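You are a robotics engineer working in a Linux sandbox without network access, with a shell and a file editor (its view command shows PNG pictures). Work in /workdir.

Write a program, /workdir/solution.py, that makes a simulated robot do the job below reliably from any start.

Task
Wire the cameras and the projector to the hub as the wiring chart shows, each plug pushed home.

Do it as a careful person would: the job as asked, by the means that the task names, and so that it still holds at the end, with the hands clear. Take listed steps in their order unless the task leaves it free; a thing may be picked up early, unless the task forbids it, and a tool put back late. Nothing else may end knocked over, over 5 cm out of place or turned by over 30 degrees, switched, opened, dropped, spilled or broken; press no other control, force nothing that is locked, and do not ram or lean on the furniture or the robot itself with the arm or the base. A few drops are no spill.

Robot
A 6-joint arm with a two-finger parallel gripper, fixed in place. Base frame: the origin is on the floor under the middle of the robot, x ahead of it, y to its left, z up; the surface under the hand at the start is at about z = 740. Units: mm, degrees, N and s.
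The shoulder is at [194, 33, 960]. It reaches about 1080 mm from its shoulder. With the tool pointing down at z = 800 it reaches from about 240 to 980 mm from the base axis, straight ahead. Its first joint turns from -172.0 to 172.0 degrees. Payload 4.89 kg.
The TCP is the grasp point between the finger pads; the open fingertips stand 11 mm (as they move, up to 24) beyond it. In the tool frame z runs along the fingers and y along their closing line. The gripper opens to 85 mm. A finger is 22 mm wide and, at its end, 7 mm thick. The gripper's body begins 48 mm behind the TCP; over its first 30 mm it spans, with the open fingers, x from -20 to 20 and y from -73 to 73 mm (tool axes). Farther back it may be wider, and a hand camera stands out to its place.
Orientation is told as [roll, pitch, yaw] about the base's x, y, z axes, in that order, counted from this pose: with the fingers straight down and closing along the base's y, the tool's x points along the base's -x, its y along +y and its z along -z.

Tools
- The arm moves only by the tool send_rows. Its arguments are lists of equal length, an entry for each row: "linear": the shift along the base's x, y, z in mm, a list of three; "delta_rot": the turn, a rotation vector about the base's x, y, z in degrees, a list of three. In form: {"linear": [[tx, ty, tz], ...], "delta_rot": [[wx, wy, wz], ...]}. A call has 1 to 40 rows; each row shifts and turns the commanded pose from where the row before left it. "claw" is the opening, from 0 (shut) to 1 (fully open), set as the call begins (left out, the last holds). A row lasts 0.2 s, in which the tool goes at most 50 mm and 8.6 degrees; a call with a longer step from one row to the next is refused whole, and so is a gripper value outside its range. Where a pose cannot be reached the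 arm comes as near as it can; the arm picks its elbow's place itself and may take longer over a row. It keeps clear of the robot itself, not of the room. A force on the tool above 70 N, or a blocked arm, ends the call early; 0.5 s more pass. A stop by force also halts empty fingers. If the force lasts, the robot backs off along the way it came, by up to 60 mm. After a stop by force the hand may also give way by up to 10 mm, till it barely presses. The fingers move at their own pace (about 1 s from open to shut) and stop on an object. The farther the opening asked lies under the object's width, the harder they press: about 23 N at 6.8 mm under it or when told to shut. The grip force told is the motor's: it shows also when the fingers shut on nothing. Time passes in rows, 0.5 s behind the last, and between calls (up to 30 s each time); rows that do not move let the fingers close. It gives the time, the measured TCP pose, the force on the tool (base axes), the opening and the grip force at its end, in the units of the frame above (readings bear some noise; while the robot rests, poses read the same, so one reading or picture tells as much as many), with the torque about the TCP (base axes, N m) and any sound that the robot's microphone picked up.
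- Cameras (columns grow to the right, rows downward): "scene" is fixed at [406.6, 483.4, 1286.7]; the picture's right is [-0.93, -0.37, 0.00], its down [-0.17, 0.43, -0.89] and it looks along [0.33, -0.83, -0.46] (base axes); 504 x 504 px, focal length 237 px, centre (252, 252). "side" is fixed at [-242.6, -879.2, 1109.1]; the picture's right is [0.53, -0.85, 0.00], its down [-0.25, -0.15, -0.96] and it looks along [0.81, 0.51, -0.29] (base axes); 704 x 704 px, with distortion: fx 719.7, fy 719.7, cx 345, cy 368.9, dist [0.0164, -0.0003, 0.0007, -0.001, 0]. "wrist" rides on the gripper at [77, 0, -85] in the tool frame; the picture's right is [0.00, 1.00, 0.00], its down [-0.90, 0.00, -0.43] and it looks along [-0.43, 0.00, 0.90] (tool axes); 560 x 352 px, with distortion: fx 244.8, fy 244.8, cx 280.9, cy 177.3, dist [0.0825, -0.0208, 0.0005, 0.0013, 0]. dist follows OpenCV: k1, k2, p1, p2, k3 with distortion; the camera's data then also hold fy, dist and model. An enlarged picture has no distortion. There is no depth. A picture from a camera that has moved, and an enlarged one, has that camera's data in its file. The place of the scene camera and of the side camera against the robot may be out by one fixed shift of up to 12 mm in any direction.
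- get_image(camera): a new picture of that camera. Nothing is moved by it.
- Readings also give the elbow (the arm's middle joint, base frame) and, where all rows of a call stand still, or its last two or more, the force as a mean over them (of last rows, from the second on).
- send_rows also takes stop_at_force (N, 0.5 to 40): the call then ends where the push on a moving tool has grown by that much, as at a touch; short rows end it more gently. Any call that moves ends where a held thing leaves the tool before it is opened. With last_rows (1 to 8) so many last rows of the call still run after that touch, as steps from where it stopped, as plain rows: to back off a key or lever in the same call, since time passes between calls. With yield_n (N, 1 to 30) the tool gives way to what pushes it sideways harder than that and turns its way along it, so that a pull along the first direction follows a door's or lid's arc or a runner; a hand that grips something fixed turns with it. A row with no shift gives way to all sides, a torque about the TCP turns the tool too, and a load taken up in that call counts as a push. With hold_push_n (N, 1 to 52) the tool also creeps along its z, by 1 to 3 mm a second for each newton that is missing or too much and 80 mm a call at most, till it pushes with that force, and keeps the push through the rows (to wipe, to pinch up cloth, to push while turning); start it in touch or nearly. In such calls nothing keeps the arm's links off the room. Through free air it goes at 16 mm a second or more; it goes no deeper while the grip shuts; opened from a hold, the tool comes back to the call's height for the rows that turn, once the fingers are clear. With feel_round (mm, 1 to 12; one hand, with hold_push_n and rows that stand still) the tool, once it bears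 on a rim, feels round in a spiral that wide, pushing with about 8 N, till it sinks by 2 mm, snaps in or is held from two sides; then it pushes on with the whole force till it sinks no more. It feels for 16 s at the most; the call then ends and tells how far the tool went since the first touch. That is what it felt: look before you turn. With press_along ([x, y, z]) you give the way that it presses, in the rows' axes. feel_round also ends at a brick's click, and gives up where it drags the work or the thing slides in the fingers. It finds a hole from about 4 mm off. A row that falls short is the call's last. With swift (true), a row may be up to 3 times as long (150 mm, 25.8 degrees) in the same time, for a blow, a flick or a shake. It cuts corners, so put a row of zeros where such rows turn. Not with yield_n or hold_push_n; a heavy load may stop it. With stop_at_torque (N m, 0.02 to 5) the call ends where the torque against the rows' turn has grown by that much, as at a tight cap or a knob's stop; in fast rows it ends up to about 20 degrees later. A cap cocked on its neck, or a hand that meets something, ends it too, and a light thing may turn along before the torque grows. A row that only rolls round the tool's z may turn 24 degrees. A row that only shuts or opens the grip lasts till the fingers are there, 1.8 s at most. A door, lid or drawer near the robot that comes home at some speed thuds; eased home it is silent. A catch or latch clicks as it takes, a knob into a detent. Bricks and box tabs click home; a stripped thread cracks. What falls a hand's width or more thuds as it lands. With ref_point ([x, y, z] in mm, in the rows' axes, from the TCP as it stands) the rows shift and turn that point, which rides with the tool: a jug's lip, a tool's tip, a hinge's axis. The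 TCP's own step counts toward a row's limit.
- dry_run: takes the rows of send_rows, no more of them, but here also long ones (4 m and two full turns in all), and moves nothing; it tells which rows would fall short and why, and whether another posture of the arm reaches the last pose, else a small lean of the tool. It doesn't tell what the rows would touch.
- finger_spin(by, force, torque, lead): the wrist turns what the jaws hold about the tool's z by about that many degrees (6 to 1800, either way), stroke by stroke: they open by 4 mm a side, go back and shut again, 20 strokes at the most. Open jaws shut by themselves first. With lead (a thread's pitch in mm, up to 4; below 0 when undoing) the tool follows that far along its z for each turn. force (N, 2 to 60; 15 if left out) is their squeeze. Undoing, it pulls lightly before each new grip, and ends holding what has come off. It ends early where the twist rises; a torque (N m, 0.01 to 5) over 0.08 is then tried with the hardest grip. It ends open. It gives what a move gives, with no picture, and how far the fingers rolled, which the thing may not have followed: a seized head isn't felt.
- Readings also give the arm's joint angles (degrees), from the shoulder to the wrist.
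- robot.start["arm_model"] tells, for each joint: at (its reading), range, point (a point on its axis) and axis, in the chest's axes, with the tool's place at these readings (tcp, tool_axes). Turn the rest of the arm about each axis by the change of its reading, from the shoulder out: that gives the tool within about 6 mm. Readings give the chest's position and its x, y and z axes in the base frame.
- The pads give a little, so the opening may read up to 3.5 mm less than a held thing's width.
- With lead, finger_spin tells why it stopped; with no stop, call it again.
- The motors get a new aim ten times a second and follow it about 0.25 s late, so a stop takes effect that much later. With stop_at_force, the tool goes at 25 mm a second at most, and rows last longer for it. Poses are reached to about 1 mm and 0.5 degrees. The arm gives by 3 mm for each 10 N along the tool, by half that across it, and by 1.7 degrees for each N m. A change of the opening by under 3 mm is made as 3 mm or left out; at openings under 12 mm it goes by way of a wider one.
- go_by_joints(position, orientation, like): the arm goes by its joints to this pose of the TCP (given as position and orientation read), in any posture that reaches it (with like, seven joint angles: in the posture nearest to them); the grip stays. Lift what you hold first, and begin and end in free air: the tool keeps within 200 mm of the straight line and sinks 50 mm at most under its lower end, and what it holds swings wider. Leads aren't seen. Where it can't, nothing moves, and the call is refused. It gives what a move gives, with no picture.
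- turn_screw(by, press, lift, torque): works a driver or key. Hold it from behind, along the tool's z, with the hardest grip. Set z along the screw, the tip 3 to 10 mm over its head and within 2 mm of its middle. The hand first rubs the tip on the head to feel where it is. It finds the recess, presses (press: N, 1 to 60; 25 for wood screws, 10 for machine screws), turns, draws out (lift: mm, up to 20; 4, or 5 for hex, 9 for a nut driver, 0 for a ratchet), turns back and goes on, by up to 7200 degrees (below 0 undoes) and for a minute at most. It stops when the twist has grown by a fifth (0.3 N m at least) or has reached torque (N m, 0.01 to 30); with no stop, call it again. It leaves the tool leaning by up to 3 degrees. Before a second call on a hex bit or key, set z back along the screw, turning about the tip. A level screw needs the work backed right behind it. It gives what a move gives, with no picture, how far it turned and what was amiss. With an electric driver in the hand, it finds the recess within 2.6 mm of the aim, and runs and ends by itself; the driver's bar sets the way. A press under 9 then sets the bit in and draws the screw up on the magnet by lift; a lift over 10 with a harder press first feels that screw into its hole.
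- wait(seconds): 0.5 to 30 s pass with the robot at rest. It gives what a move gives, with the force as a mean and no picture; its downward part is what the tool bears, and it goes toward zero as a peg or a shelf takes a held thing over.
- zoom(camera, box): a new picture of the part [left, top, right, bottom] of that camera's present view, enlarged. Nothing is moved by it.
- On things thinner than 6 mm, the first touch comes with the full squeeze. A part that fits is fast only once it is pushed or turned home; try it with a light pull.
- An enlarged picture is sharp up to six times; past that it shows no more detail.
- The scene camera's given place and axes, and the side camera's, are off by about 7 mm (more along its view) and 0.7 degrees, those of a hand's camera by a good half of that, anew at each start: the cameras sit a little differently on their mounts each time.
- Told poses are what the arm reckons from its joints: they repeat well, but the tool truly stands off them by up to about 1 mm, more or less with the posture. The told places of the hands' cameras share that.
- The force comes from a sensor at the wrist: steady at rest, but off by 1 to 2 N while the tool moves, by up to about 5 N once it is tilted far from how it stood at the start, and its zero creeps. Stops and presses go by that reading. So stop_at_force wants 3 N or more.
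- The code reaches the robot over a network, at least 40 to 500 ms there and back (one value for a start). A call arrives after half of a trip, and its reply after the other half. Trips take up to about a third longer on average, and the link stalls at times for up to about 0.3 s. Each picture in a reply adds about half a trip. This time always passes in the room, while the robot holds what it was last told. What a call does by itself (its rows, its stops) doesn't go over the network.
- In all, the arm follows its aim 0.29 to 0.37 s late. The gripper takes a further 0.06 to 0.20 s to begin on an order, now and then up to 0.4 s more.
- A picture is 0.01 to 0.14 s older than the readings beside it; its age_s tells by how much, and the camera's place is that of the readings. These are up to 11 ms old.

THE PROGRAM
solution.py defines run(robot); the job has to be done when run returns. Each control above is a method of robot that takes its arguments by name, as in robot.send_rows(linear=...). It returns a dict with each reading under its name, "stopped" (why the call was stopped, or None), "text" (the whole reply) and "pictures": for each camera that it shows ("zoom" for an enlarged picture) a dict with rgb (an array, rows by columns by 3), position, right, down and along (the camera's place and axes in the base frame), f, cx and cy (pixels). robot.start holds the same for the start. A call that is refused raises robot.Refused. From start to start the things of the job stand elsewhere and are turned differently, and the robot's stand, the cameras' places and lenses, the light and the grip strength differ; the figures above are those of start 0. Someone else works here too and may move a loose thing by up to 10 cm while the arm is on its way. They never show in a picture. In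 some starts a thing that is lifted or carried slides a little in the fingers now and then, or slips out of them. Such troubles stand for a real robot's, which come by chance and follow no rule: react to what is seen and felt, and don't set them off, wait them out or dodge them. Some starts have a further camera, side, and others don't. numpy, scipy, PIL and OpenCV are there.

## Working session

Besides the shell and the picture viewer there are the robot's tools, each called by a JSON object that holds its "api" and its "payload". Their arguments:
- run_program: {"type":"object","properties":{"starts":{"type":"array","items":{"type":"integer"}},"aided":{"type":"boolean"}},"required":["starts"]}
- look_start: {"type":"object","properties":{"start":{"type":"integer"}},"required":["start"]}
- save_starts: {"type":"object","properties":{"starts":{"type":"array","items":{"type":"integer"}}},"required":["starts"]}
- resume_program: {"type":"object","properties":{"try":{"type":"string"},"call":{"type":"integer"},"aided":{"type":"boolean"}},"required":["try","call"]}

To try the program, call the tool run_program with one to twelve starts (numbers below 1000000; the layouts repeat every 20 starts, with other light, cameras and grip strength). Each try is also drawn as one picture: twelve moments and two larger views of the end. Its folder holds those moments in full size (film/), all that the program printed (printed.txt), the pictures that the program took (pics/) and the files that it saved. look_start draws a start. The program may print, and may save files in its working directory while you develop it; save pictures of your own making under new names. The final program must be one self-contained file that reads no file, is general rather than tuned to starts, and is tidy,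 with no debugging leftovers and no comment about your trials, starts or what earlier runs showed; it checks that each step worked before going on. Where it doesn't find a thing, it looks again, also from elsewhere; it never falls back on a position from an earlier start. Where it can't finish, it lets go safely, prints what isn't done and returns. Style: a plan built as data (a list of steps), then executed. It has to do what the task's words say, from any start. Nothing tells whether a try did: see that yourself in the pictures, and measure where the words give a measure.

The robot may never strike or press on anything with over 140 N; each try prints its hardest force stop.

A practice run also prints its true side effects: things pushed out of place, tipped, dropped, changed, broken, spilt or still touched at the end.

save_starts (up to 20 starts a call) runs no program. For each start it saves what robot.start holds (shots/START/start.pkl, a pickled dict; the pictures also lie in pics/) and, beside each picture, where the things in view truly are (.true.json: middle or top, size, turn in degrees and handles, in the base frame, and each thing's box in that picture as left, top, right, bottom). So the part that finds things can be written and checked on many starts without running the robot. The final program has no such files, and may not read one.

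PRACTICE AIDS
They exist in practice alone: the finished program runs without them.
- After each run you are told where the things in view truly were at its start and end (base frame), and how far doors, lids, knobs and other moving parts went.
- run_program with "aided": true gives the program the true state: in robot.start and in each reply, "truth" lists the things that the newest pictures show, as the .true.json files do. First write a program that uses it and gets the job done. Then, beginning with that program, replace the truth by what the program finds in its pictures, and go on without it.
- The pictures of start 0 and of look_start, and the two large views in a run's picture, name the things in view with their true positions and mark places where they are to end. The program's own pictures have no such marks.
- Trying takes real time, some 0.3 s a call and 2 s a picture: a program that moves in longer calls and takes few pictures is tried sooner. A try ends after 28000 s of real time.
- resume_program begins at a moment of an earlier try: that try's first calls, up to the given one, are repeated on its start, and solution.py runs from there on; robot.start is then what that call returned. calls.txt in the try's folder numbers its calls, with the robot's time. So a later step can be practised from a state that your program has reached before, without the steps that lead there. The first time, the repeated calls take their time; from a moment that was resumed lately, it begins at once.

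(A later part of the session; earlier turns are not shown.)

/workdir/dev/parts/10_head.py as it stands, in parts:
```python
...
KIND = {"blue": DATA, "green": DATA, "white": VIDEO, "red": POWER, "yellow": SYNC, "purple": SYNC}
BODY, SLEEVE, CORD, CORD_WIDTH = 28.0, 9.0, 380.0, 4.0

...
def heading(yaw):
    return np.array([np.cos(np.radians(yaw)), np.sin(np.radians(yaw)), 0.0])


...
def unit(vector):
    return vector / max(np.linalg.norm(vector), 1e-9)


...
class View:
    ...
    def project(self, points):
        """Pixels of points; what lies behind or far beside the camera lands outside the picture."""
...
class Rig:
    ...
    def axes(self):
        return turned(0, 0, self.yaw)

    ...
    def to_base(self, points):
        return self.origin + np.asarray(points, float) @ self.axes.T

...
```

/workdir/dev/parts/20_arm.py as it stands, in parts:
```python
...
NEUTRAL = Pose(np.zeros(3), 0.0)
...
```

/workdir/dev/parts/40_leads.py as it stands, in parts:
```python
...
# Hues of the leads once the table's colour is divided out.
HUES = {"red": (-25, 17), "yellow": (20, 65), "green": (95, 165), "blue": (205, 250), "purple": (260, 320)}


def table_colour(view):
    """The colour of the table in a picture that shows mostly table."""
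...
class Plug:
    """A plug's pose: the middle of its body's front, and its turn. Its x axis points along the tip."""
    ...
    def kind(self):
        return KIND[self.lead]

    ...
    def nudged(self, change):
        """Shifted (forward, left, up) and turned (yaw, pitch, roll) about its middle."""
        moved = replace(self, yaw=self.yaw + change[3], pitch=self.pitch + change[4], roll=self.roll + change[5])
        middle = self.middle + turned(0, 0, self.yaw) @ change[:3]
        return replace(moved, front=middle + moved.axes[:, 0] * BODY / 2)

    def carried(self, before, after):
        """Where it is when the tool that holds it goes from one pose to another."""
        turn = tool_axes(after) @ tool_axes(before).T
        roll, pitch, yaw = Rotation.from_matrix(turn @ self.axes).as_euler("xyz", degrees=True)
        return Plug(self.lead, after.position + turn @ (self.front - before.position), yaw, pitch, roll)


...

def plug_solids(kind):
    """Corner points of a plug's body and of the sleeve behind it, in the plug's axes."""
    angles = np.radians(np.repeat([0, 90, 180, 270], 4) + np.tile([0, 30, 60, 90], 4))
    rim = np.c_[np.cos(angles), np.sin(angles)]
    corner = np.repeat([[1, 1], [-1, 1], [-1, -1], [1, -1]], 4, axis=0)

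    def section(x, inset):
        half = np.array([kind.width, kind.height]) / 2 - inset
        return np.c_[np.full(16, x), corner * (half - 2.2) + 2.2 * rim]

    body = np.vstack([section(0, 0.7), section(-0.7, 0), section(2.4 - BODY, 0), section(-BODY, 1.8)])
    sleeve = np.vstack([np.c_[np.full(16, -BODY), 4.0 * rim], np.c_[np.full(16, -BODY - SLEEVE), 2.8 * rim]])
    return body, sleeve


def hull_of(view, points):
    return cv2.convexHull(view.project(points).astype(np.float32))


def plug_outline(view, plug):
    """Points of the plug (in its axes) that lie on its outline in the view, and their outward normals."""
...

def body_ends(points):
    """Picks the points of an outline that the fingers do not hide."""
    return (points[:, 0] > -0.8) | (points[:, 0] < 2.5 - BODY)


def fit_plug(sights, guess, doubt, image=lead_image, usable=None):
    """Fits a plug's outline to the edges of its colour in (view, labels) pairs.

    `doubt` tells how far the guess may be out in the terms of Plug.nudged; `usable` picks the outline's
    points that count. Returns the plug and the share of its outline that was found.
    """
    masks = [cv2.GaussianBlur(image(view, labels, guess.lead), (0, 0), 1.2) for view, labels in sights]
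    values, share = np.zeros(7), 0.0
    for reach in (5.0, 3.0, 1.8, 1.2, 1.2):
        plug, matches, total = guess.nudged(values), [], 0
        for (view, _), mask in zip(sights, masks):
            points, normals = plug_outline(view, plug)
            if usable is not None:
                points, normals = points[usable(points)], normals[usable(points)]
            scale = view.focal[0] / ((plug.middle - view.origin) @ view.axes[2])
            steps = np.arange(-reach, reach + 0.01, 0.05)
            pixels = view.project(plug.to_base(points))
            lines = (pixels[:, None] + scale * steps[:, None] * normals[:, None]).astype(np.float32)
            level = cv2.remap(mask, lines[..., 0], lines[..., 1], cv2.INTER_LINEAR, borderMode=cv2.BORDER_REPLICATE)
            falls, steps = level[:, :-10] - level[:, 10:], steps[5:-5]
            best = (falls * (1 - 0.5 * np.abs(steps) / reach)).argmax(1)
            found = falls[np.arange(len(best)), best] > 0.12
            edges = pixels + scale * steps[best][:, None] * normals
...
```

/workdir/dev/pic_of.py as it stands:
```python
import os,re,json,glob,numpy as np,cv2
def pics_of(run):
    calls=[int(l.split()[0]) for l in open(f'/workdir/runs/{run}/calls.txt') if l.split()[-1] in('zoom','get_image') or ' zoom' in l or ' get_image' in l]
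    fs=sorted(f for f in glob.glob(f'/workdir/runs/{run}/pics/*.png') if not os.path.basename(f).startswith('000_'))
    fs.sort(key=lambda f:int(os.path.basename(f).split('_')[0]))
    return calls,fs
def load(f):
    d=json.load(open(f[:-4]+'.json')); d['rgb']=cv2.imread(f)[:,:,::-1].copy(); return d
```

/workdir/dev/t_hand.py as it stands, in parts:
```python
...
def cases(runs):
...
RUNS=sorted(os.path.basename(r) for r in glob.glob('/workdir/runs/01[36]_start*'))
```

View /workdir/pics/m.png

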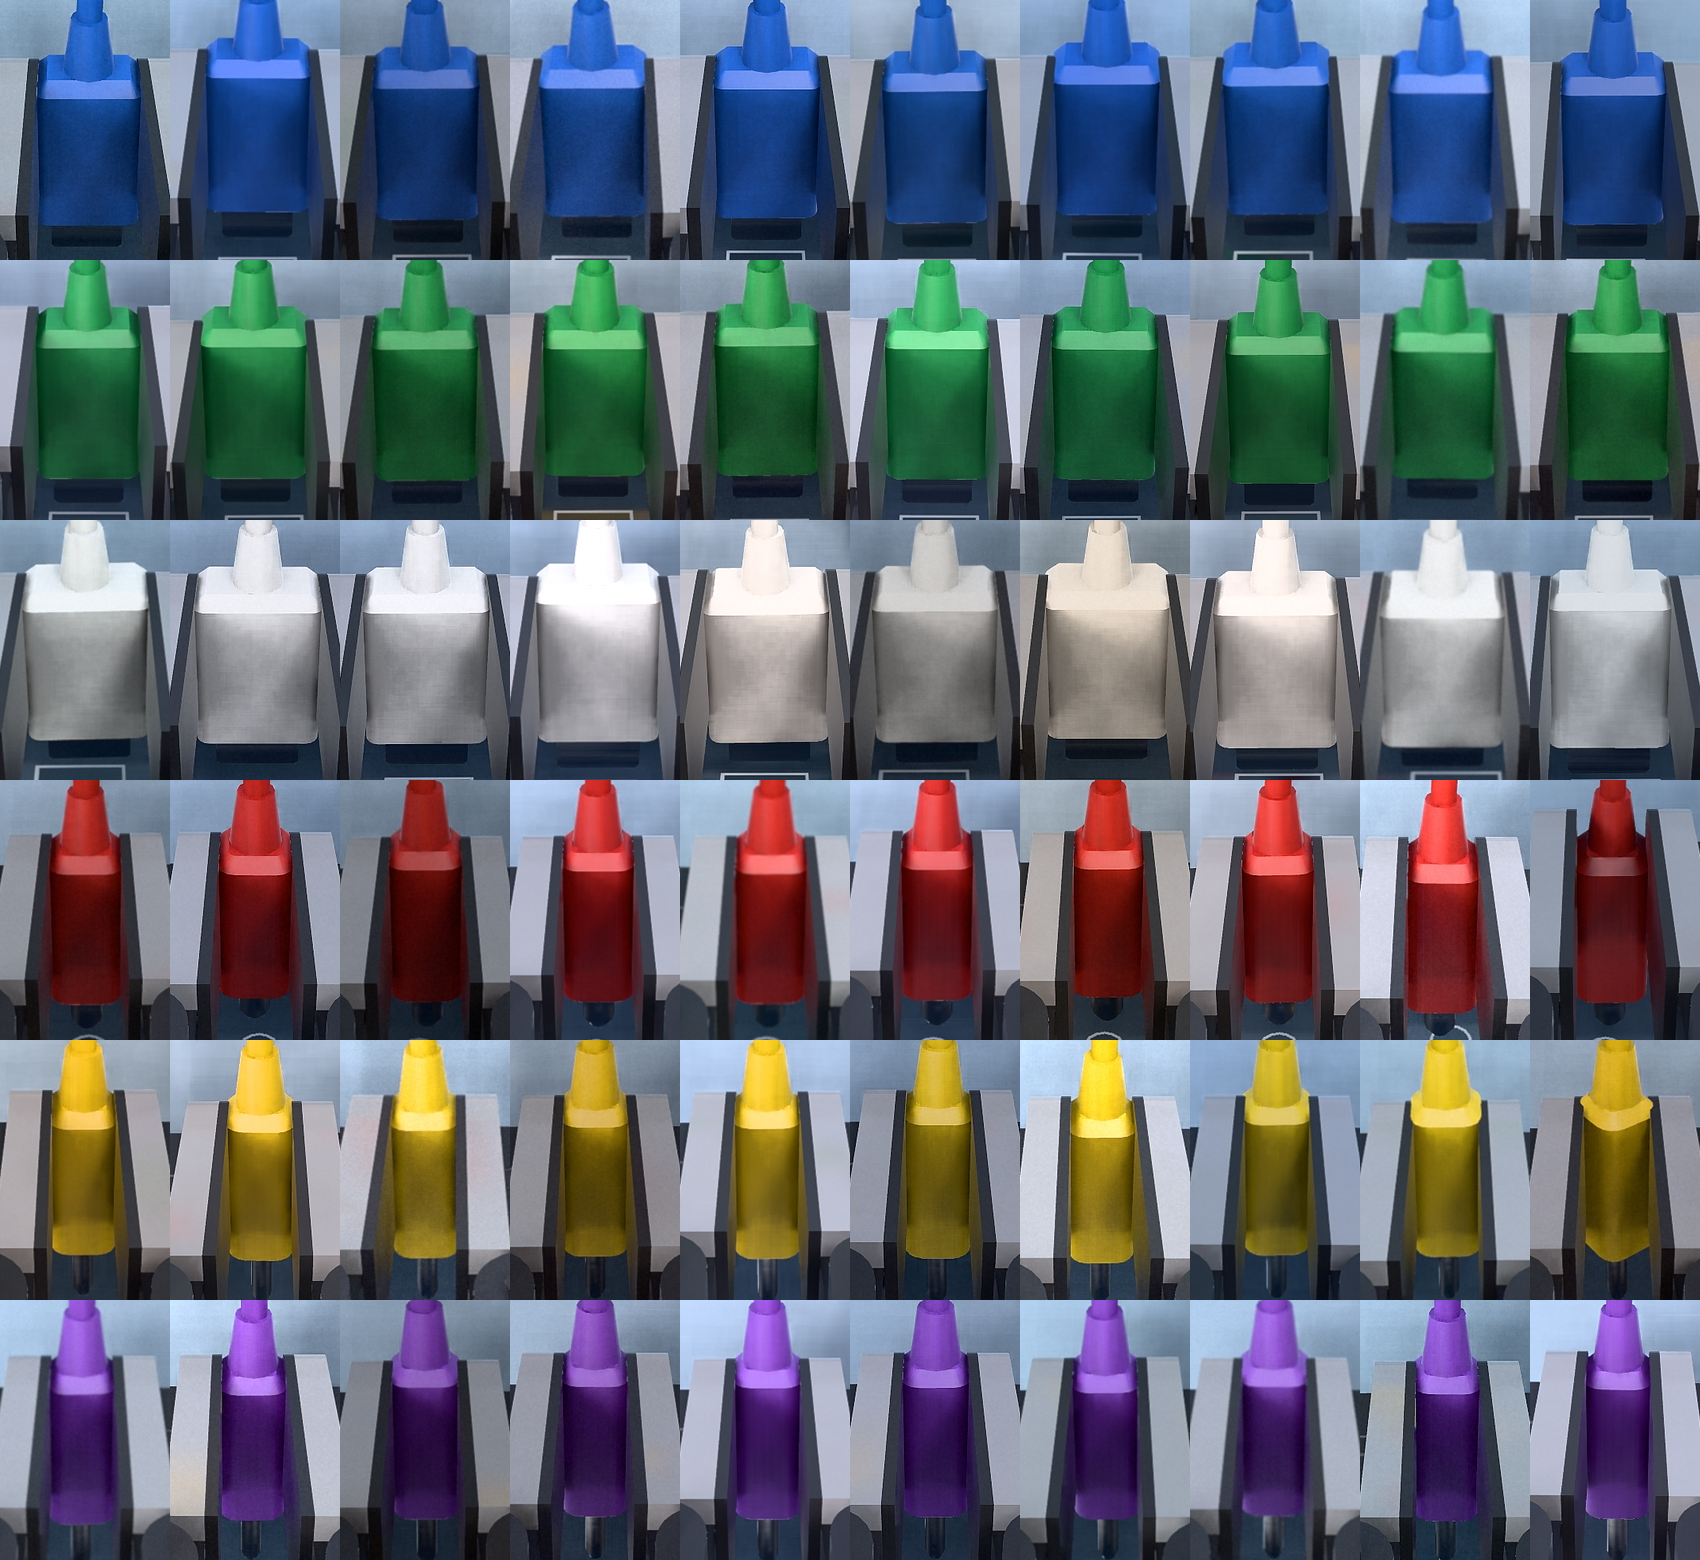

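```bash
cd /workdir; cp -r dev/parts dev/parts_016; python3 - <<'E'
import re
p='dev/parts/40_leads.py'; s=open(p).read()
old=s[s.index('def body_ends(points):'):s.index('def fit_plug(')]
new='''def held_outline(view, plug):
    """Like plug_outline, for what the fingers leave in sight: both ends, and the crease at the body's rear.

    The crease runs between the lit bevel and the top, which the hand shades. It shows the plug's pitch.
    """
    points, normals = plug_outline(view, plug)
    ends = (points[:, 0] > -0.8) | (points[:, 0] < BEVEL + 0.1 - BODY)
    ring = plug_section(plug.kind, BEVEL - BODY, 0)
    sides = np.roll(ring, -1, axis=0) - ring
    crease, forward = [], []
    for start, side in zip(ring, sides):
        outward = plug.axes @ np.cross(unit(side), [1, 0, 0])
        if outward @ unit(view.origin - plug.to_base(start)) > 0.4:
            along, ahead = view.project(plug.to_base([start + side, start + [1, 0, 0]])) - view.project(plug.to_base(start))
            count = int(np.ceil(np.linalg.norm(side) / 0.9))
            crease += [start + share * side for share in (np.arange(count) + 0.5) / count]
            forward += [unit(ahead - unit(along) * (ahead @ unit(along)))] * count
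    return np.vstack([points[ends], *crease]), np.vstack([normals[ends], *forward])


'''
s=s.replace(old,new)
s=s.replace('''def fit_plug(sights, guess, doubt, image=lead_image, usable=None):''','''def fit_plug(sights, guess, doubt, image=lead_image, outline=plug_outline):''')
s=s.replace('''    `doubt` tells how far the guess may be out in the terms of Plug.nudged; `usable` picks the outline's
    points that count. Returns the plug and the share of its outline that was found.''','''    `doubt` tells how far the guess may be out, in the terms of Plug.nudged.
    Returns the plug and the share of its outline that was found.''')
s=s.replace('''            points, normals = plug_outline(view, plug)
            if usable is not None:
                points, normals = points[usable(points)], normals[usable(points)]
''','''            points, normals = outline(view, plug)
''')
old=s[s.index('def plug_solids(kind):'):s.index('def hull_of(')]
new='''def plug_section(kind, x, inset):
    """Points round a plug's body at a place along it, in the plug's axes."""
    corner = np.repeat([[1, 1], [-1, 1], [-1, -1], [1, -1]], 4, axis=0)
    half = np.array([kind.width, kind.height]) / 2 - inset
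    return np.c_[np.full(16, x), corner * (half - 2.2) + 2.2 * RIM]


def plug_solids(kind):
    """Corner points of a plug's body and of the sleeve behind it, in the plug's axes."""
    body = [plug_section(kind, x, inset) for x, inset in ((0, 0.7), (-0.7, 0), (BEVEL - BODY, 0), (-BODY, 1.8))]
    sleeve = [np.c_[np.full(16, x), radius * RIM] for x, radius in ((-BODY, 4.0), (-BODY - SLEEVE, 2.8))]
    return np.vstack(body), np.vstack(sleeve)


'''
s=s.replace(old,new)
s=s.replace('''"purple": (260, 320)}
''','''"purple": (260, 320)}
# Directions round the four rounded corners of a plug's body.
RIM = np.array([heading(corner + turn)[:2] for corner in (0, 90, 180, 270) for turn in (0, 30, 60, 90)])
''')
open(p,'w').write(s)
p='dev/parts/10_head.py'; s=open(p).read()
s=s.replace('BODY, SLEEVE, CORD, CORD_WIDTH = 28.0, 9.0, 380.0, 4.0','BODY, BEVEL, SLEEVE, CORD, CORD_WIDTH = 28.0, 2.4, 9.0, 380.0, 4.0')
open(p,'w').write(s)
E
cat > /tmp/a.py <<'E'
exec(open('/workdir/dev/t_hand.py').read())
C=list(cases(RUNS))
from multiprocessing import Pool
def one(i):
    c=C[i]; held=c['held']; e=held.carried(NEUTRAL,c['pose'])
    doubt=[2.0,0.4,1.0,1.0,8.0,1.0 if held.is_flat else 4.0]
    p,sh=fit_plug([(c['view'],None)],e,doubt,lit_image,held_outline)
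    h=p.carried(c['pose'],NEUTRAL)
    return h.front-held.front,h.pitch-held.pitch,sh,p
with Pool(8) as P: R=P.map(one,range(len(C)))
for lead in KIND:
    a=np.array([np.r_[r[0],r[1],r[2]] for c,r in zip(C,R) if c['held'].lead==lead])
    print(lead,len(a),'median',np.round(np.median(a,0),2),'mad',np.round(1.48*np.median(abs(a-np.median(a,0)),0),2))
for c,r in zip(C,R):
    if abs(r[1])>4 or r[2]<0.85 or not c['snap']: print(c['run'],c['n'],c['held'].lead,np.round(r[0],1),round(r[1],1),round(r[2],2),c['snap'],c['old'][-50:])
E
nproc; time python3 /tmp/a.py
```

```text
2
blue 36 median [ 0.06  0.07  0.75 -2.39  0.83] mad [0.69 0.28 0.28 0.51 0.01]
green 37 median [ 0.29 -0.03  0.64 -2.19  0.82] mad [0.77 0.27 0.3  0.52 0.01]
white 37 median [ 0.25  0.07  0.77 -2.31  0.84] mad [0.7  0.2  0.41 0.93 0.03]
red 36 median [ 0.57  0.01  0.24 -1.69  0.88] mad [0.49 0.27 0.22 0.49 0.02]
yellow 36 median [ 0.31  0.04  0.31 -1.95  0.88] mad [0.72 0.29 0.19 0.37 0.02]
purple 36 median [ 0.27  0.04  0.29 -1.92  0.87] mad [0.59 0.24 0.17 0.5  0.02]
013_start21 187 white [ 0.5 -0.4  0.4] -1.6 0.83 True _hand white([17.38, -0.37, -18.3] y0.4 p-1.6 r0.0)
013_start21 235 white [ 0.8 -0.1  0.7] -1.9 0.84 True hand white([17.71, -0.11, -18.96] y0.3 p-1.8 r0.0)
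013_start21 291 yellow [-0.3 -0.2 -0.3] 1.1 0.79 True hand yellow([23.62, -0.26, -19.81] y0.3 p0.7 r0.1)
013_start21 457 green [-0.1 -0.2  0.3] -2.3 0.81 True _hand green([16.41, -0.19, -19.0] y0.2 p-2.2 r0.0)
013_start21 504 green [-0.1 -0.3  0.4] -2.4 0.82 True and green([16.44, -0.27, -19.07] y-0.0 p-2.7 r0.0)
013_start21 605 blue [ 0.1 -0.1  0.6] -2.4 0.83 True n_hand blue([16.9, -0.14, -18.81] y0.0 p-2.4 r0.1)
013_start21 661 blue [ 0.  -0.2  0.5] -2.2 0.83 True in_hand blue([16.63, -0.2, -18.9] y0.1 p-2.4 r0.0)
013_start22 174 white [ 0.2 -0.   0.6] -2.0 0.85 True and white([17.15, -0.01, -17.35] y0.1 p-2.1 r-0.1)
013_start22 418 green [0.2 0.  0.7] -2.3 0.82 True _hand green([17.18, 0.02, -18.97] y0.3 p-2.7 r0.0)
013_start22 467 green [ 0.8 -0.   0.8] -1.8 0.83 True and green([17.74, -0.02, -18.94] y-0.2 p-1.9 r0.0)
013_start22 572 blue [0.  0.1 0.8] -2.7 0.83 True  in_hand blue([16.77, 0.1, -18.9] y0.3 p-2.6 r0.0)
013_start22 657 blue [ 0.5 -0.3  0.8] -1.9 0.83 True _hand blue([17.6, -0.28, -18.75] y0.1 p-2.2 r-0.0)
013_start24 168 white [-0.3  0.1  0.6] -2.6 0.82 True and white([15.56, 0.05, -18.51] y-0.1 p-3.2 r-0.1)
013_start24 217 white [-0.3  0.1  0.5] -2.4 0.84 True _hand white([16.1, 0.12, -18.27] y0.1 p-3.0 r-0.0)
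013_start24 319 purple [-0.   0.2 -0.1] 0.1 0.68 True nd purple([16.35, 0.23, -18.93] y-0.0 p-2.3 r-0.7)
013_start24 417 green [-0.5  0.2  1.2] -4.7 0.81 True hand green([15.52, 0.11, -18.69] y0.1 p-3.8 r-0.0)
013_start24 685 yellow [-0.8  0.2  0.9] -5.0 0.86 True and yellow([15.91, 0.11, -18.68] y0.0 p-0.1 r12.0)
013_start24 735 blue [-1.4  0.1  1.6] -6.6 0.84 True _hand blue([15.3, 0.16, -18.48] y-0.0 p-4.3 r-0.0)
013_start24 784 blue [-0.1  0.   0.5] -2.4 0.83 True _hand blue([16.07, 0.03, -18.94] y0.3 p-2.6 r-0.1)
013_start29 176 white [1.1 0.  1.2] -3.8 0.84 True and white([17.68, 0.01, -18.16] y-0.1 p-3.3 r-0.0)
013_start29 221 white [0.7 0.2 0.4] -1.7 0.76 True hand white([18.05, 0.21, -17.68] y0.2 p-1.7 r-0.2)
013_start29 421 green [ 0.6 -0.1  0.7] -2.4 0.82 True and green([17.51, -0.08, -18.85] y0.2 p-2.7 r-0.0)
013_start29 468 green [1.  0.2 0.6] -2.0 0.82 True and green([17.23, 0.25, -18.76] y-0.3 p-2.4 r-0.1)
013_start29 617 blue [0.  0.2 0.9] -3.9 0.83 True _hand blue([16.48, 0.22, -17.22] y-0.3 p-3.1 r0.0)
013_start29 666 blue [0.7 0.4 0.7] -2.1 0.83 True hand blue([17.37, 0.37, -18.68] y-0.0 p-2.3 r-0.1)
013_start3 217 white [-0.9 -0.   1.2] -5.5 0.86 True hand white([15.72, -0.02, -17.82] y0.2 p-3.3 r0.1)
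013_start3 264 white [-0.8 -0.2  1. ] -5.0 0.81 True hand white([15.01, -0.16, -17.63] y0.0 p-3.0 r0.1)
013_start3 312 yellow [ 0.  -0.2  0.3] -2.2 0.83 True nd yellow([16.47, -0.22, -19.25] y0.4 p-1.2 r-0.7)
013_start3 467 green [-0.7 -0.2  0.3] -1.7 0.83 True hand green([15.45, -0.13, -18.94] y0.3 p-2.3 r0.1)
013_start3 516 green [ 0.3 -0.1  0.6] -2.2 0.81 True hand green([17.05, -0.09, -18.95] y0.1 p-2.4 r0.0)
013_start3 652 blue [-0.3 -0.5  0.5] -0.5 0.83 True _hand blue([14.57, -0.5, -18.33] y0.1 p-0.7 r-0.0)
013_start3 702 blue [-0.6 -0.3  0.6] -1.4 0.84 True _hand blue([14.92, -0.35, -18.99] y0.4 p-1.7 r0.0)
013_start5 75 red [ 0.6 -0.3  0.3] -1.4 0.67 True _hand red([23.67, -0.26, -20.66] y0.4 p-0.5 r-0.1)
013_start5 174 white [ 1.  -0.7  1.7] -6.5 0.83 True _hand white([17.8, -0.66, -17.03] y0.6 p-4.0 r0.1)
013_start5 221 white [ 1.5 -0.3  0.7] -2.1 0.83 True and white([18.06, -0.33, -18.03] y0.3 p-2.8 r-0.0)
013_start5 319 purple [ 1.  -0.6  0.3] -2.2 0.85 True and purple([17.46, -0.63, -18.75] y0.4 p-1.5 r1.3)
013_start5 414 green [ 1.4 -0.7  0.7] -2.7 0.82 True hand green([17.48, -0.69, -18.75] y0.6 p-3.0 r0.0)
013_start5 461 green [ 0.4 -0.7  0.8] -2.2 0.84 True _hand green([16.56, -0.7, -18.82] y0.2 p-2.4 r0.0)
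013_start5 564 blue [ 0.5 -0.6  3. ] -13.4 0.83 True _hand blue([17.28, -0.46, -18.81] y0.3 p-3.3 r0.0)
013_start5 613 blue [-0.9 -0.8  2.6] -13.1 0.83 True _hand blue([16.89, -0.65, -18.31] y0.1 p-2.9 r0.0)
016_start46 174 white [-0.4  0.2  1.7] -6.9 0.84 True _hand white([17.0, 0.14, -17.84] y-0.3 p-4.7 r0.0)
016_start46 424 green [-0.4  0.1  0.3] -1.8 0.83 True _hand green([16.35, 0.1, -19.09] y0.2 p-2.2 r-0.0)
016_start46 473 green [0.5 0.2 0.5] -1.6 0.81 True _hand green([17.43, 0.17, -18.6] y-0.1 p-1.9 r0.0)
016_start46 518 yellow [-0.4  0.2  0.3] -2.0 0.78 True nd yellow([16.09, 0.15, -19.79] y-0.0 p0.6 r-20.2)
016_start46 568 blue [-0.7  0.   1.5] -6.1 0.85 True _hand blue([16.09, 0.02, -18.76] y-0.0 p-3.9 r0.0)
016_start46 617 blue [0.1 0.2 0.6] -2.1 0.84 True _hand blue([16.53, 0.25, -19.02] y0.2 p-2.6 r-0.0)
016_start47 88 red [ 1.7 -0.6  3.2] -14.2 0.9 True n_hand red([18.76, -0.54, -18.24] y0.3 p-3.1 r0.5)
016_start47 193 white [ 1.4 -0.5  0.8] -1.8 0.82 True hand white([17.88, -0.51, -19.05] y0.4 p-1.8 r0.0)
016_start47 244 white [-0.  -0.4  1.9] -8.5 0.82 True and white([16.44, -0.41, -17.75] y0.9 p-5.1 r-0.1)
016_start47 463 green [ 0.7 -0.7  0.5] -2.0 0.82 True hand green([17.65, -0.69, -18.78] y0.6 p-2.4 r0.1)
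016_start47 874 blue [-0.4 -0.7  0.4] -2.4 0.83 True _hand blue([16.12, -0.75, -18.62] y0.3 p-2.6 r0.0)
016_start47 927 blue [ 1.1 -0.7  2.2] -9.8 0.79 True hand blue([17.98, -0.68, -19.38] y0.4 p-1.4 r-0.1)
016_start47 1248 green [ 1.3 -0.5  0.7] -2.1 0.82 True hand green([18.34, -0.43, -19.37] y0.3 p-2.3 r0.0)
016_start48 174 white [-1.2  0.1  1.3] -4.9 0.79 True _hand white([14.18, 0.04, -17.0] y-0.4 p-3.4 r0.1)
016_start48 417 green [-0.4  0.   1.4] -6.2 0.82 True hand green([16.41, 0.01, -18.39] y-0.0 p-4.7 r0.0)
016_start48 467 green [-0.   0.   1.1] -4.4 0.82 True hand green([16.71, 0.05, -18.42] y-0.3 p-3.8 r0.0)
016_start48 565 blue [-0.3 -0.2  0.7] -2.7 0.83 True and blue([16.55, -0.17, -18.72] y-0.0 p-2.7 r-0.0)
016_start48 614 blue [-0.9  0.1  0.6] -2.1 0.84 True n_hand blue([15.2, 0.16, -19.11] y0.0 p-2.2 r-0.1)
016_start50 77 red [ 0.6 -0.1  1.2] -5.0 0.88 True n_hand red([16.79, -0.12, -18.75] y0.2 p-2.4 r0.9)
016_start50 422 green [ 0.3 -0.2  1.3] -4.4 0.82 True hand green([17.35, -0.17, -18.78] y0.1 p-3.6 r0.0)
016_start50 471 green [ 0.2 -0.2  0.6] -1.9 0.83 True and green([16.88, -0.22, -19.08] y-0.3 p-2.4 r0.0)
016_start50 568 blue [-0.1  0.2  1. ] -3.7 0.84 True n_hand blue([16.61, 0.18, -18.6] y-0.3 p-3.2 r0.0)
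016_start50 617 blue [0.1 0.1 0.5] -1.8 0.84 True _hand blue([16.44, 0.09, -19.05] y-0.1 p-2.1 r0.0)
016_start51 172 white [-0.2  0.3  1.5] -5.6 0.82 True and white([16.43, 0.22, -18.02] y-0.2 p-3.1 r-0.0)
016_start51 217 white [-2.1  0.4  1.3] -8.8 0.83 False hand white([14.55, 0.31, -15.59] y0.2 p-2.3 r-0.2)
016_start51 312 white [0.6 0.3 0.3] -0.3 0.84 True _hand white([16.47, 0.26, -19.03] y0.0 p-1.6 r0.0)
016_start51 513 green [0.  0.4 0.4] -1.2 0.81 True _hand green([18.17, 0.36, -17.89] y0.1 p-1.3 r0.0)
016_start51 563 green [0.6 0.1 0.7] -2.0 0.82 True and green([17.61, 0.14, -18.79] y-0.3 p-2.2 r-0.0)
016_start51 696 blue [0.8 0.2 0.7] -1.8 0.83 True hand blue([17.35, 0.16, -18.67] y-0.2 p-2.1 r-0.1)
016_start51 745 blue [0.5 0.5 0.8] -2.2 0.83 True _hand blue([17.41, 0.54, -18.92] y0.2 p-2.3 r-0.0)
016_start52 174 white [-1.2 -0.   0.4] -2.9 0.83 True hand white([14.98, -0.0, -18.97] y0.0 p-1.2 r-0.1)
016_start52 420 green [-0.3  0.1  0.6] -2.4 0.76 True hand green([16.11, 0.06, -18.98] y-0.1 p-2.5 r0.0)
016_start52 469 green [-0.6  0.1  0.4] -2.5 0.81 True _hand green([17.01, 0.06, -18.79] y0.0 p-2.6 r0.0)
016_start52 562 blue [-1.4  0.2  0.9] -4.8 0.83 True _hand blue([15.77, 0.24, -18.57] y-0.2 p-3.4 r0.0)
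016_start53 215 white [0.5 0.5 1. ] -1.4 0.79 True _hand white([15.9, 0.51, -17.0] y-0.5 p-1.2 r-0.0)
016_start53 317 purple [0.4 0.6 0.1] -1.4 0.79 True hand purple([17.5, 0.59, -18.21] y-0.3 p-0.3 r0.1)
016_start53 417 green [-0.1  0.4  0.8] -2.2 0.82 True and green([16.31, 0.42, -18.67] y-0.2 p-2.6 r-0.0)
016_start53 466 green [1.1 0.5 0.8] -1.9 0.82 True and green([18.46, 0.46, -18.89] y-0.5 p-2.4 r-0.1)
016_start53 563 blue [0.5 0.3 0.9] -2.6 0.83 True hand blue([17.37, 0.35, -18.62] y-0.3 p-2.8 r-0.0)
016_start53 613 blue [0.4 0.8 1. ] -2.3 0.84 True _hand blue([16.7, 0.76, -18.79] y-0.1 p-2.7 r-0.1)
016_start54 77 red [ 1.6 -0.1  1.3] -4.4 0.89 True in_hand red([18.0, -0.14, -18.24] y0.2 p-2.6 r1.4)
016_start54 174 white [-0.2 -0.3  1.2] -4.6 0.84 True and white([17.16, -0.33, -16.93] y0.2 p-2.7 r-0.0)
016_start54 217 white [0.2 0.  0.8] -1.8 0.82 True _hand white([15.79, 0.0, -17.28] y0.3 p-2.0 r-0.1)
016_start54 315 purple [ 1.  -0.1  1.3] -4.7 0.86 True and purple([18.01, -0.09, -19.04] y0.2 p-2.3 r0.7)
016_start54 412 green [ 1.  -0.1  0.8] -2.5 0.82 True and green([17.17, -0.07, -18.64] y0.4 p-2.7 r-0.0)
016_start54 461 green [-0.1 -0.2  0.6] -1.5 0.84 True hand green([15.95, -0.19, -18.92] y0.1 p-2.1 r0.0)
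016_start54 558 blue [0.6 0.1 0.9] -2.6 0.82 True _hand blue([17.25, 0.05, -18.91] y-0.0 p-2.5 r0.0)
016_start54 607 blue [ 0.8 -0.1  0.9] -2.7 0.84 True n_hand blue([17.4, -0.06, -18.7] y0.2 p-2.8 r-0.0)
016_start55 174 white [-0.   0.2  0.8] -4.6 0.86 True hand white([16.15, 0.16, -16.15] y0.1 p-1.9 r-0.2)
016_start55 265 white [0.6 0.1 0.4] -1.0 0.85 True hand white([17.97, 0.14, -18.54] y-0.3 p-1.2 r0.1)
016_start55 462 green [0.2 0.2 0.6] -2.6 0.82 True and green([16.47, 0.17, -19.03] y-0.1 p-2.6 r-0.1)
016_start55 512 green [0.8 0.  0. ] 0.2 0.79 False hand green([17.56, -0.0, -19.44] y-1.3 p-0.2 r0.3)
016_start55 647 green [ 0.8  0.1 -0.4] 2.5 0.83 True hand green([17.83, 0.13, -19.49] y-0.4 p0.4 r-0.0)
016_start55 744 blue [0.2 0.2 0.4] -1.5 0.83 True hand blue([17.19, 0.17, -18.05] y-0.3 p-2.0 r-0.0)
016_start55 791 blue [-0.3  0.1  0.5] -2.0 0.84 True n_hand blue([15.45, 0.05, -18.1] y0.2 p-2.3 r-0.0)
016_start56 189 white [-0.3  0.2  0.5] -1.5 0.8 True and white([15.61, 0.16, -18.59] y-0.1 p-1.9 r-0.0)
016_start56 236 white [-0.   0.2  0.5] -2.0 0.8 True _hand white([16.08, 0.18, -18.26] y0.3 p-2.9 r0.0)
016_start56 441 green [-0.3 -0.1  0.3] -1.7 0.82 True and green([16.08, -0.04, -18.66] y0.3 p-2.3 r-0.0)
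016_start56 496 green [ 0.3 -0.1  0.5] -1.8 0.82 True _hand green([16.78, -0.1, -19.1] y-0.0 p-2.3 r0.1)
016_start56 617 blue [-0.5 -0.1  0.7] -2.0 0.84 True hand blue([15.85, -0.12, -18.98] y0.3 p-2.2 r-0.1)
016_start56 666 blue [0.2 0.2 0.7] -2.5 0.82 True hand blue([17.01, 0.17, -18.78] y-0.2 p-2.7 r-0.0)
016_start57 83 red [ 1.6 -0.4  1.4] -5.1 0.86 True n_hand red([17.81, -0.38, -18.27] y0.3 p-2.9 r0.1)
016_start57 132 red [ 0.1 -0.3  0.9] -4.2 0.81 True n_hand red([16.7, -0.29, -18.08] y0.5 p-2.5 r-1.1)
016_start57 182 white [ 1.1 -0.4  0.8] -1.8 0.81 True and white([18.11, -0.43, -18.61] y0.3 p-1.4 r-0.1)
016_start57 231 white [ 0.2 -0.3  1.7] -6.4 0.81 True _hand white([17.15, -0.3, -17.84] y0.3 p-4.2 r0.0)
016_start57 288 yellow [ 0.7 -0.5  2.8] -12.8 0.93 True and yellow([17.85, -0.42, -19.1] y0.3 p-1.8 r-0.2)
016_start57 338 purple [ 1.2 -0.5  0.6] -2.5 0.83 True and purple([18.01, -0.52, -19.35] y0.1 p-1.3 r0.2)
016_start57 435 green [ 1.  -0.4  1.3] -4.2 0.81 True and green([17.67, -0.45, -18.84] y0.4 p-3.8 r-0.0)
016_start57 485 green [-1.1 -0.5 -0.1] -1.0 0.72 False and green([15.68, -0.48, -19.53] y-0.6 p-0.7 r0.3)
016_start57 584 green [ 0.3 -0.3  0.2] -1.0 0.82 True hand green([17.18, -0.3, -18.82] y-0.1 p-2.0 r0.0)
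016_start57 677 blue [ 0.8 -0.6  0.7] -2.3 0.83 True hand blue([16.81, -0.56, -18.68] y0.2 p-2.7 r-0.0)
016_start57 726 blue [ 0.7 -0.5  0.9] -3.1 0.82 True _hand blue([17.16, -0.52, -18.77] y0.5 p-3.0 r0.0)
016_start58 78 red [1.7 0.1 1.2] -3.9 0.83 True in_hand red([18.39, 0.12, -18.4] y-0.0 p-2.8 r0.4)
016_start58 127 red [0.9 0.1 0.2] -1.5 0.82 True in_hand red([17.6, 0.06, -18.06] y-0.2 p-1.8 r0.1)
016_start58 282 yellow [-0.   0.4  0.2] -1.2 0.8 True and yellow([23.86, 0.38, -19.49] y-0.2 p-0.0 r1.2)
016_start58 379 purple [1.4 0.2 1.1] -4.2 0.77 True and purple([18.57, 0.17, -18.89] y-0.2 p-1.8 r0.5)
016_start58 448 green [1.2 0.2 0.8] -2.4 0.83 True and green([17.49, 0.24, -18.67] y-0.0 p-3.0 r-0.0)
016_start58 499 green [1.5 0.3 0.9] -2.2 0.78 True hand green([18.01, 0.29, -18.96] y-0.0 p-2.9 r0.0)
016_start58 594 blue [1.3 0.3 1.1] -2.5 0.84 True hand blue([18.48, 0.33, -18.66] y-0.1 p-3.2 r-0.0)
016_start58 643 blue [0.9 0.4 0.8] -2.3 0.83 True hand blue([17.36, 0.33, -19.03] y-0.0 p-3.1 r-0.0)
real	0m10.630s
user	0m18.931s
sys	0m0.438s
```

```bash
cd /workdir; cat > /tmp/a.py <<'E'
exec(open('/workdir/dev/t_hand.py').read())
C={(c['run'],c['n']):c for c in cases(RUNS)}
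ims=[]
for key,p0 in [(('016_start54',461),0),(('016_start51',217),0),(('013_start5',564),0),(('016_start55',512),-28),(('016_start57',288),0),(('013_start5',75),0),(('013_start24',319),0),(('016_start46',518),0)]:
    c=C[key]; held=c['held']; e=held.carried(NEUTRAL,c['pose']).nudged([0,0,0,0,p0,0])
    doubt=[2.0,0.4,1.0,1.0,8.0,1.0 if held.is_flat else 4.0]
    p,sh=fit_plug([(c['view'],None)],e,doubt,lit_image,held_outline)
    v=c['view']; u=v.project(e.middle).astype(int); K=2.5
    im=cv2.resize(np.pad(v.rgb,((50,50),(0,0),(0,0)))[u[1]+50-140:u[1]+50+130,u[0]-80:u[0]+80],None,fx=K,fy=K,interpolation=cv2.INTER_CUBIC)
    pts,ns=held_outline(v,p)
    for q,n in zip(v.project(p.to_base(pts)),ns):
        q=(q-u+[80,140]+0.5)*K-0.5
        cv2.circle(im,tuple(np.round(q*8).astype(int)),12,(255,0,255),-1,cv2.LINE_AA,3)
        cv2.line(im,tuple(np.round(q).astype(int)),tuple(np.round(q+8*n).astype(int)),(255,255,0),1)
    cv2.putText(im,'%.1f %.2f'%(p.pitch,sh),(5,660),0,0.8,(255,255,255),2); ims.append(im)
cv2.imwrite('/workdir/pics/m.png',np.vstack([np.hstack(ims[:4]),np.hstack(ims[4:])])[:,:,::-1])
E
python3 /tmp/a.py
```

```text
(no output)
```

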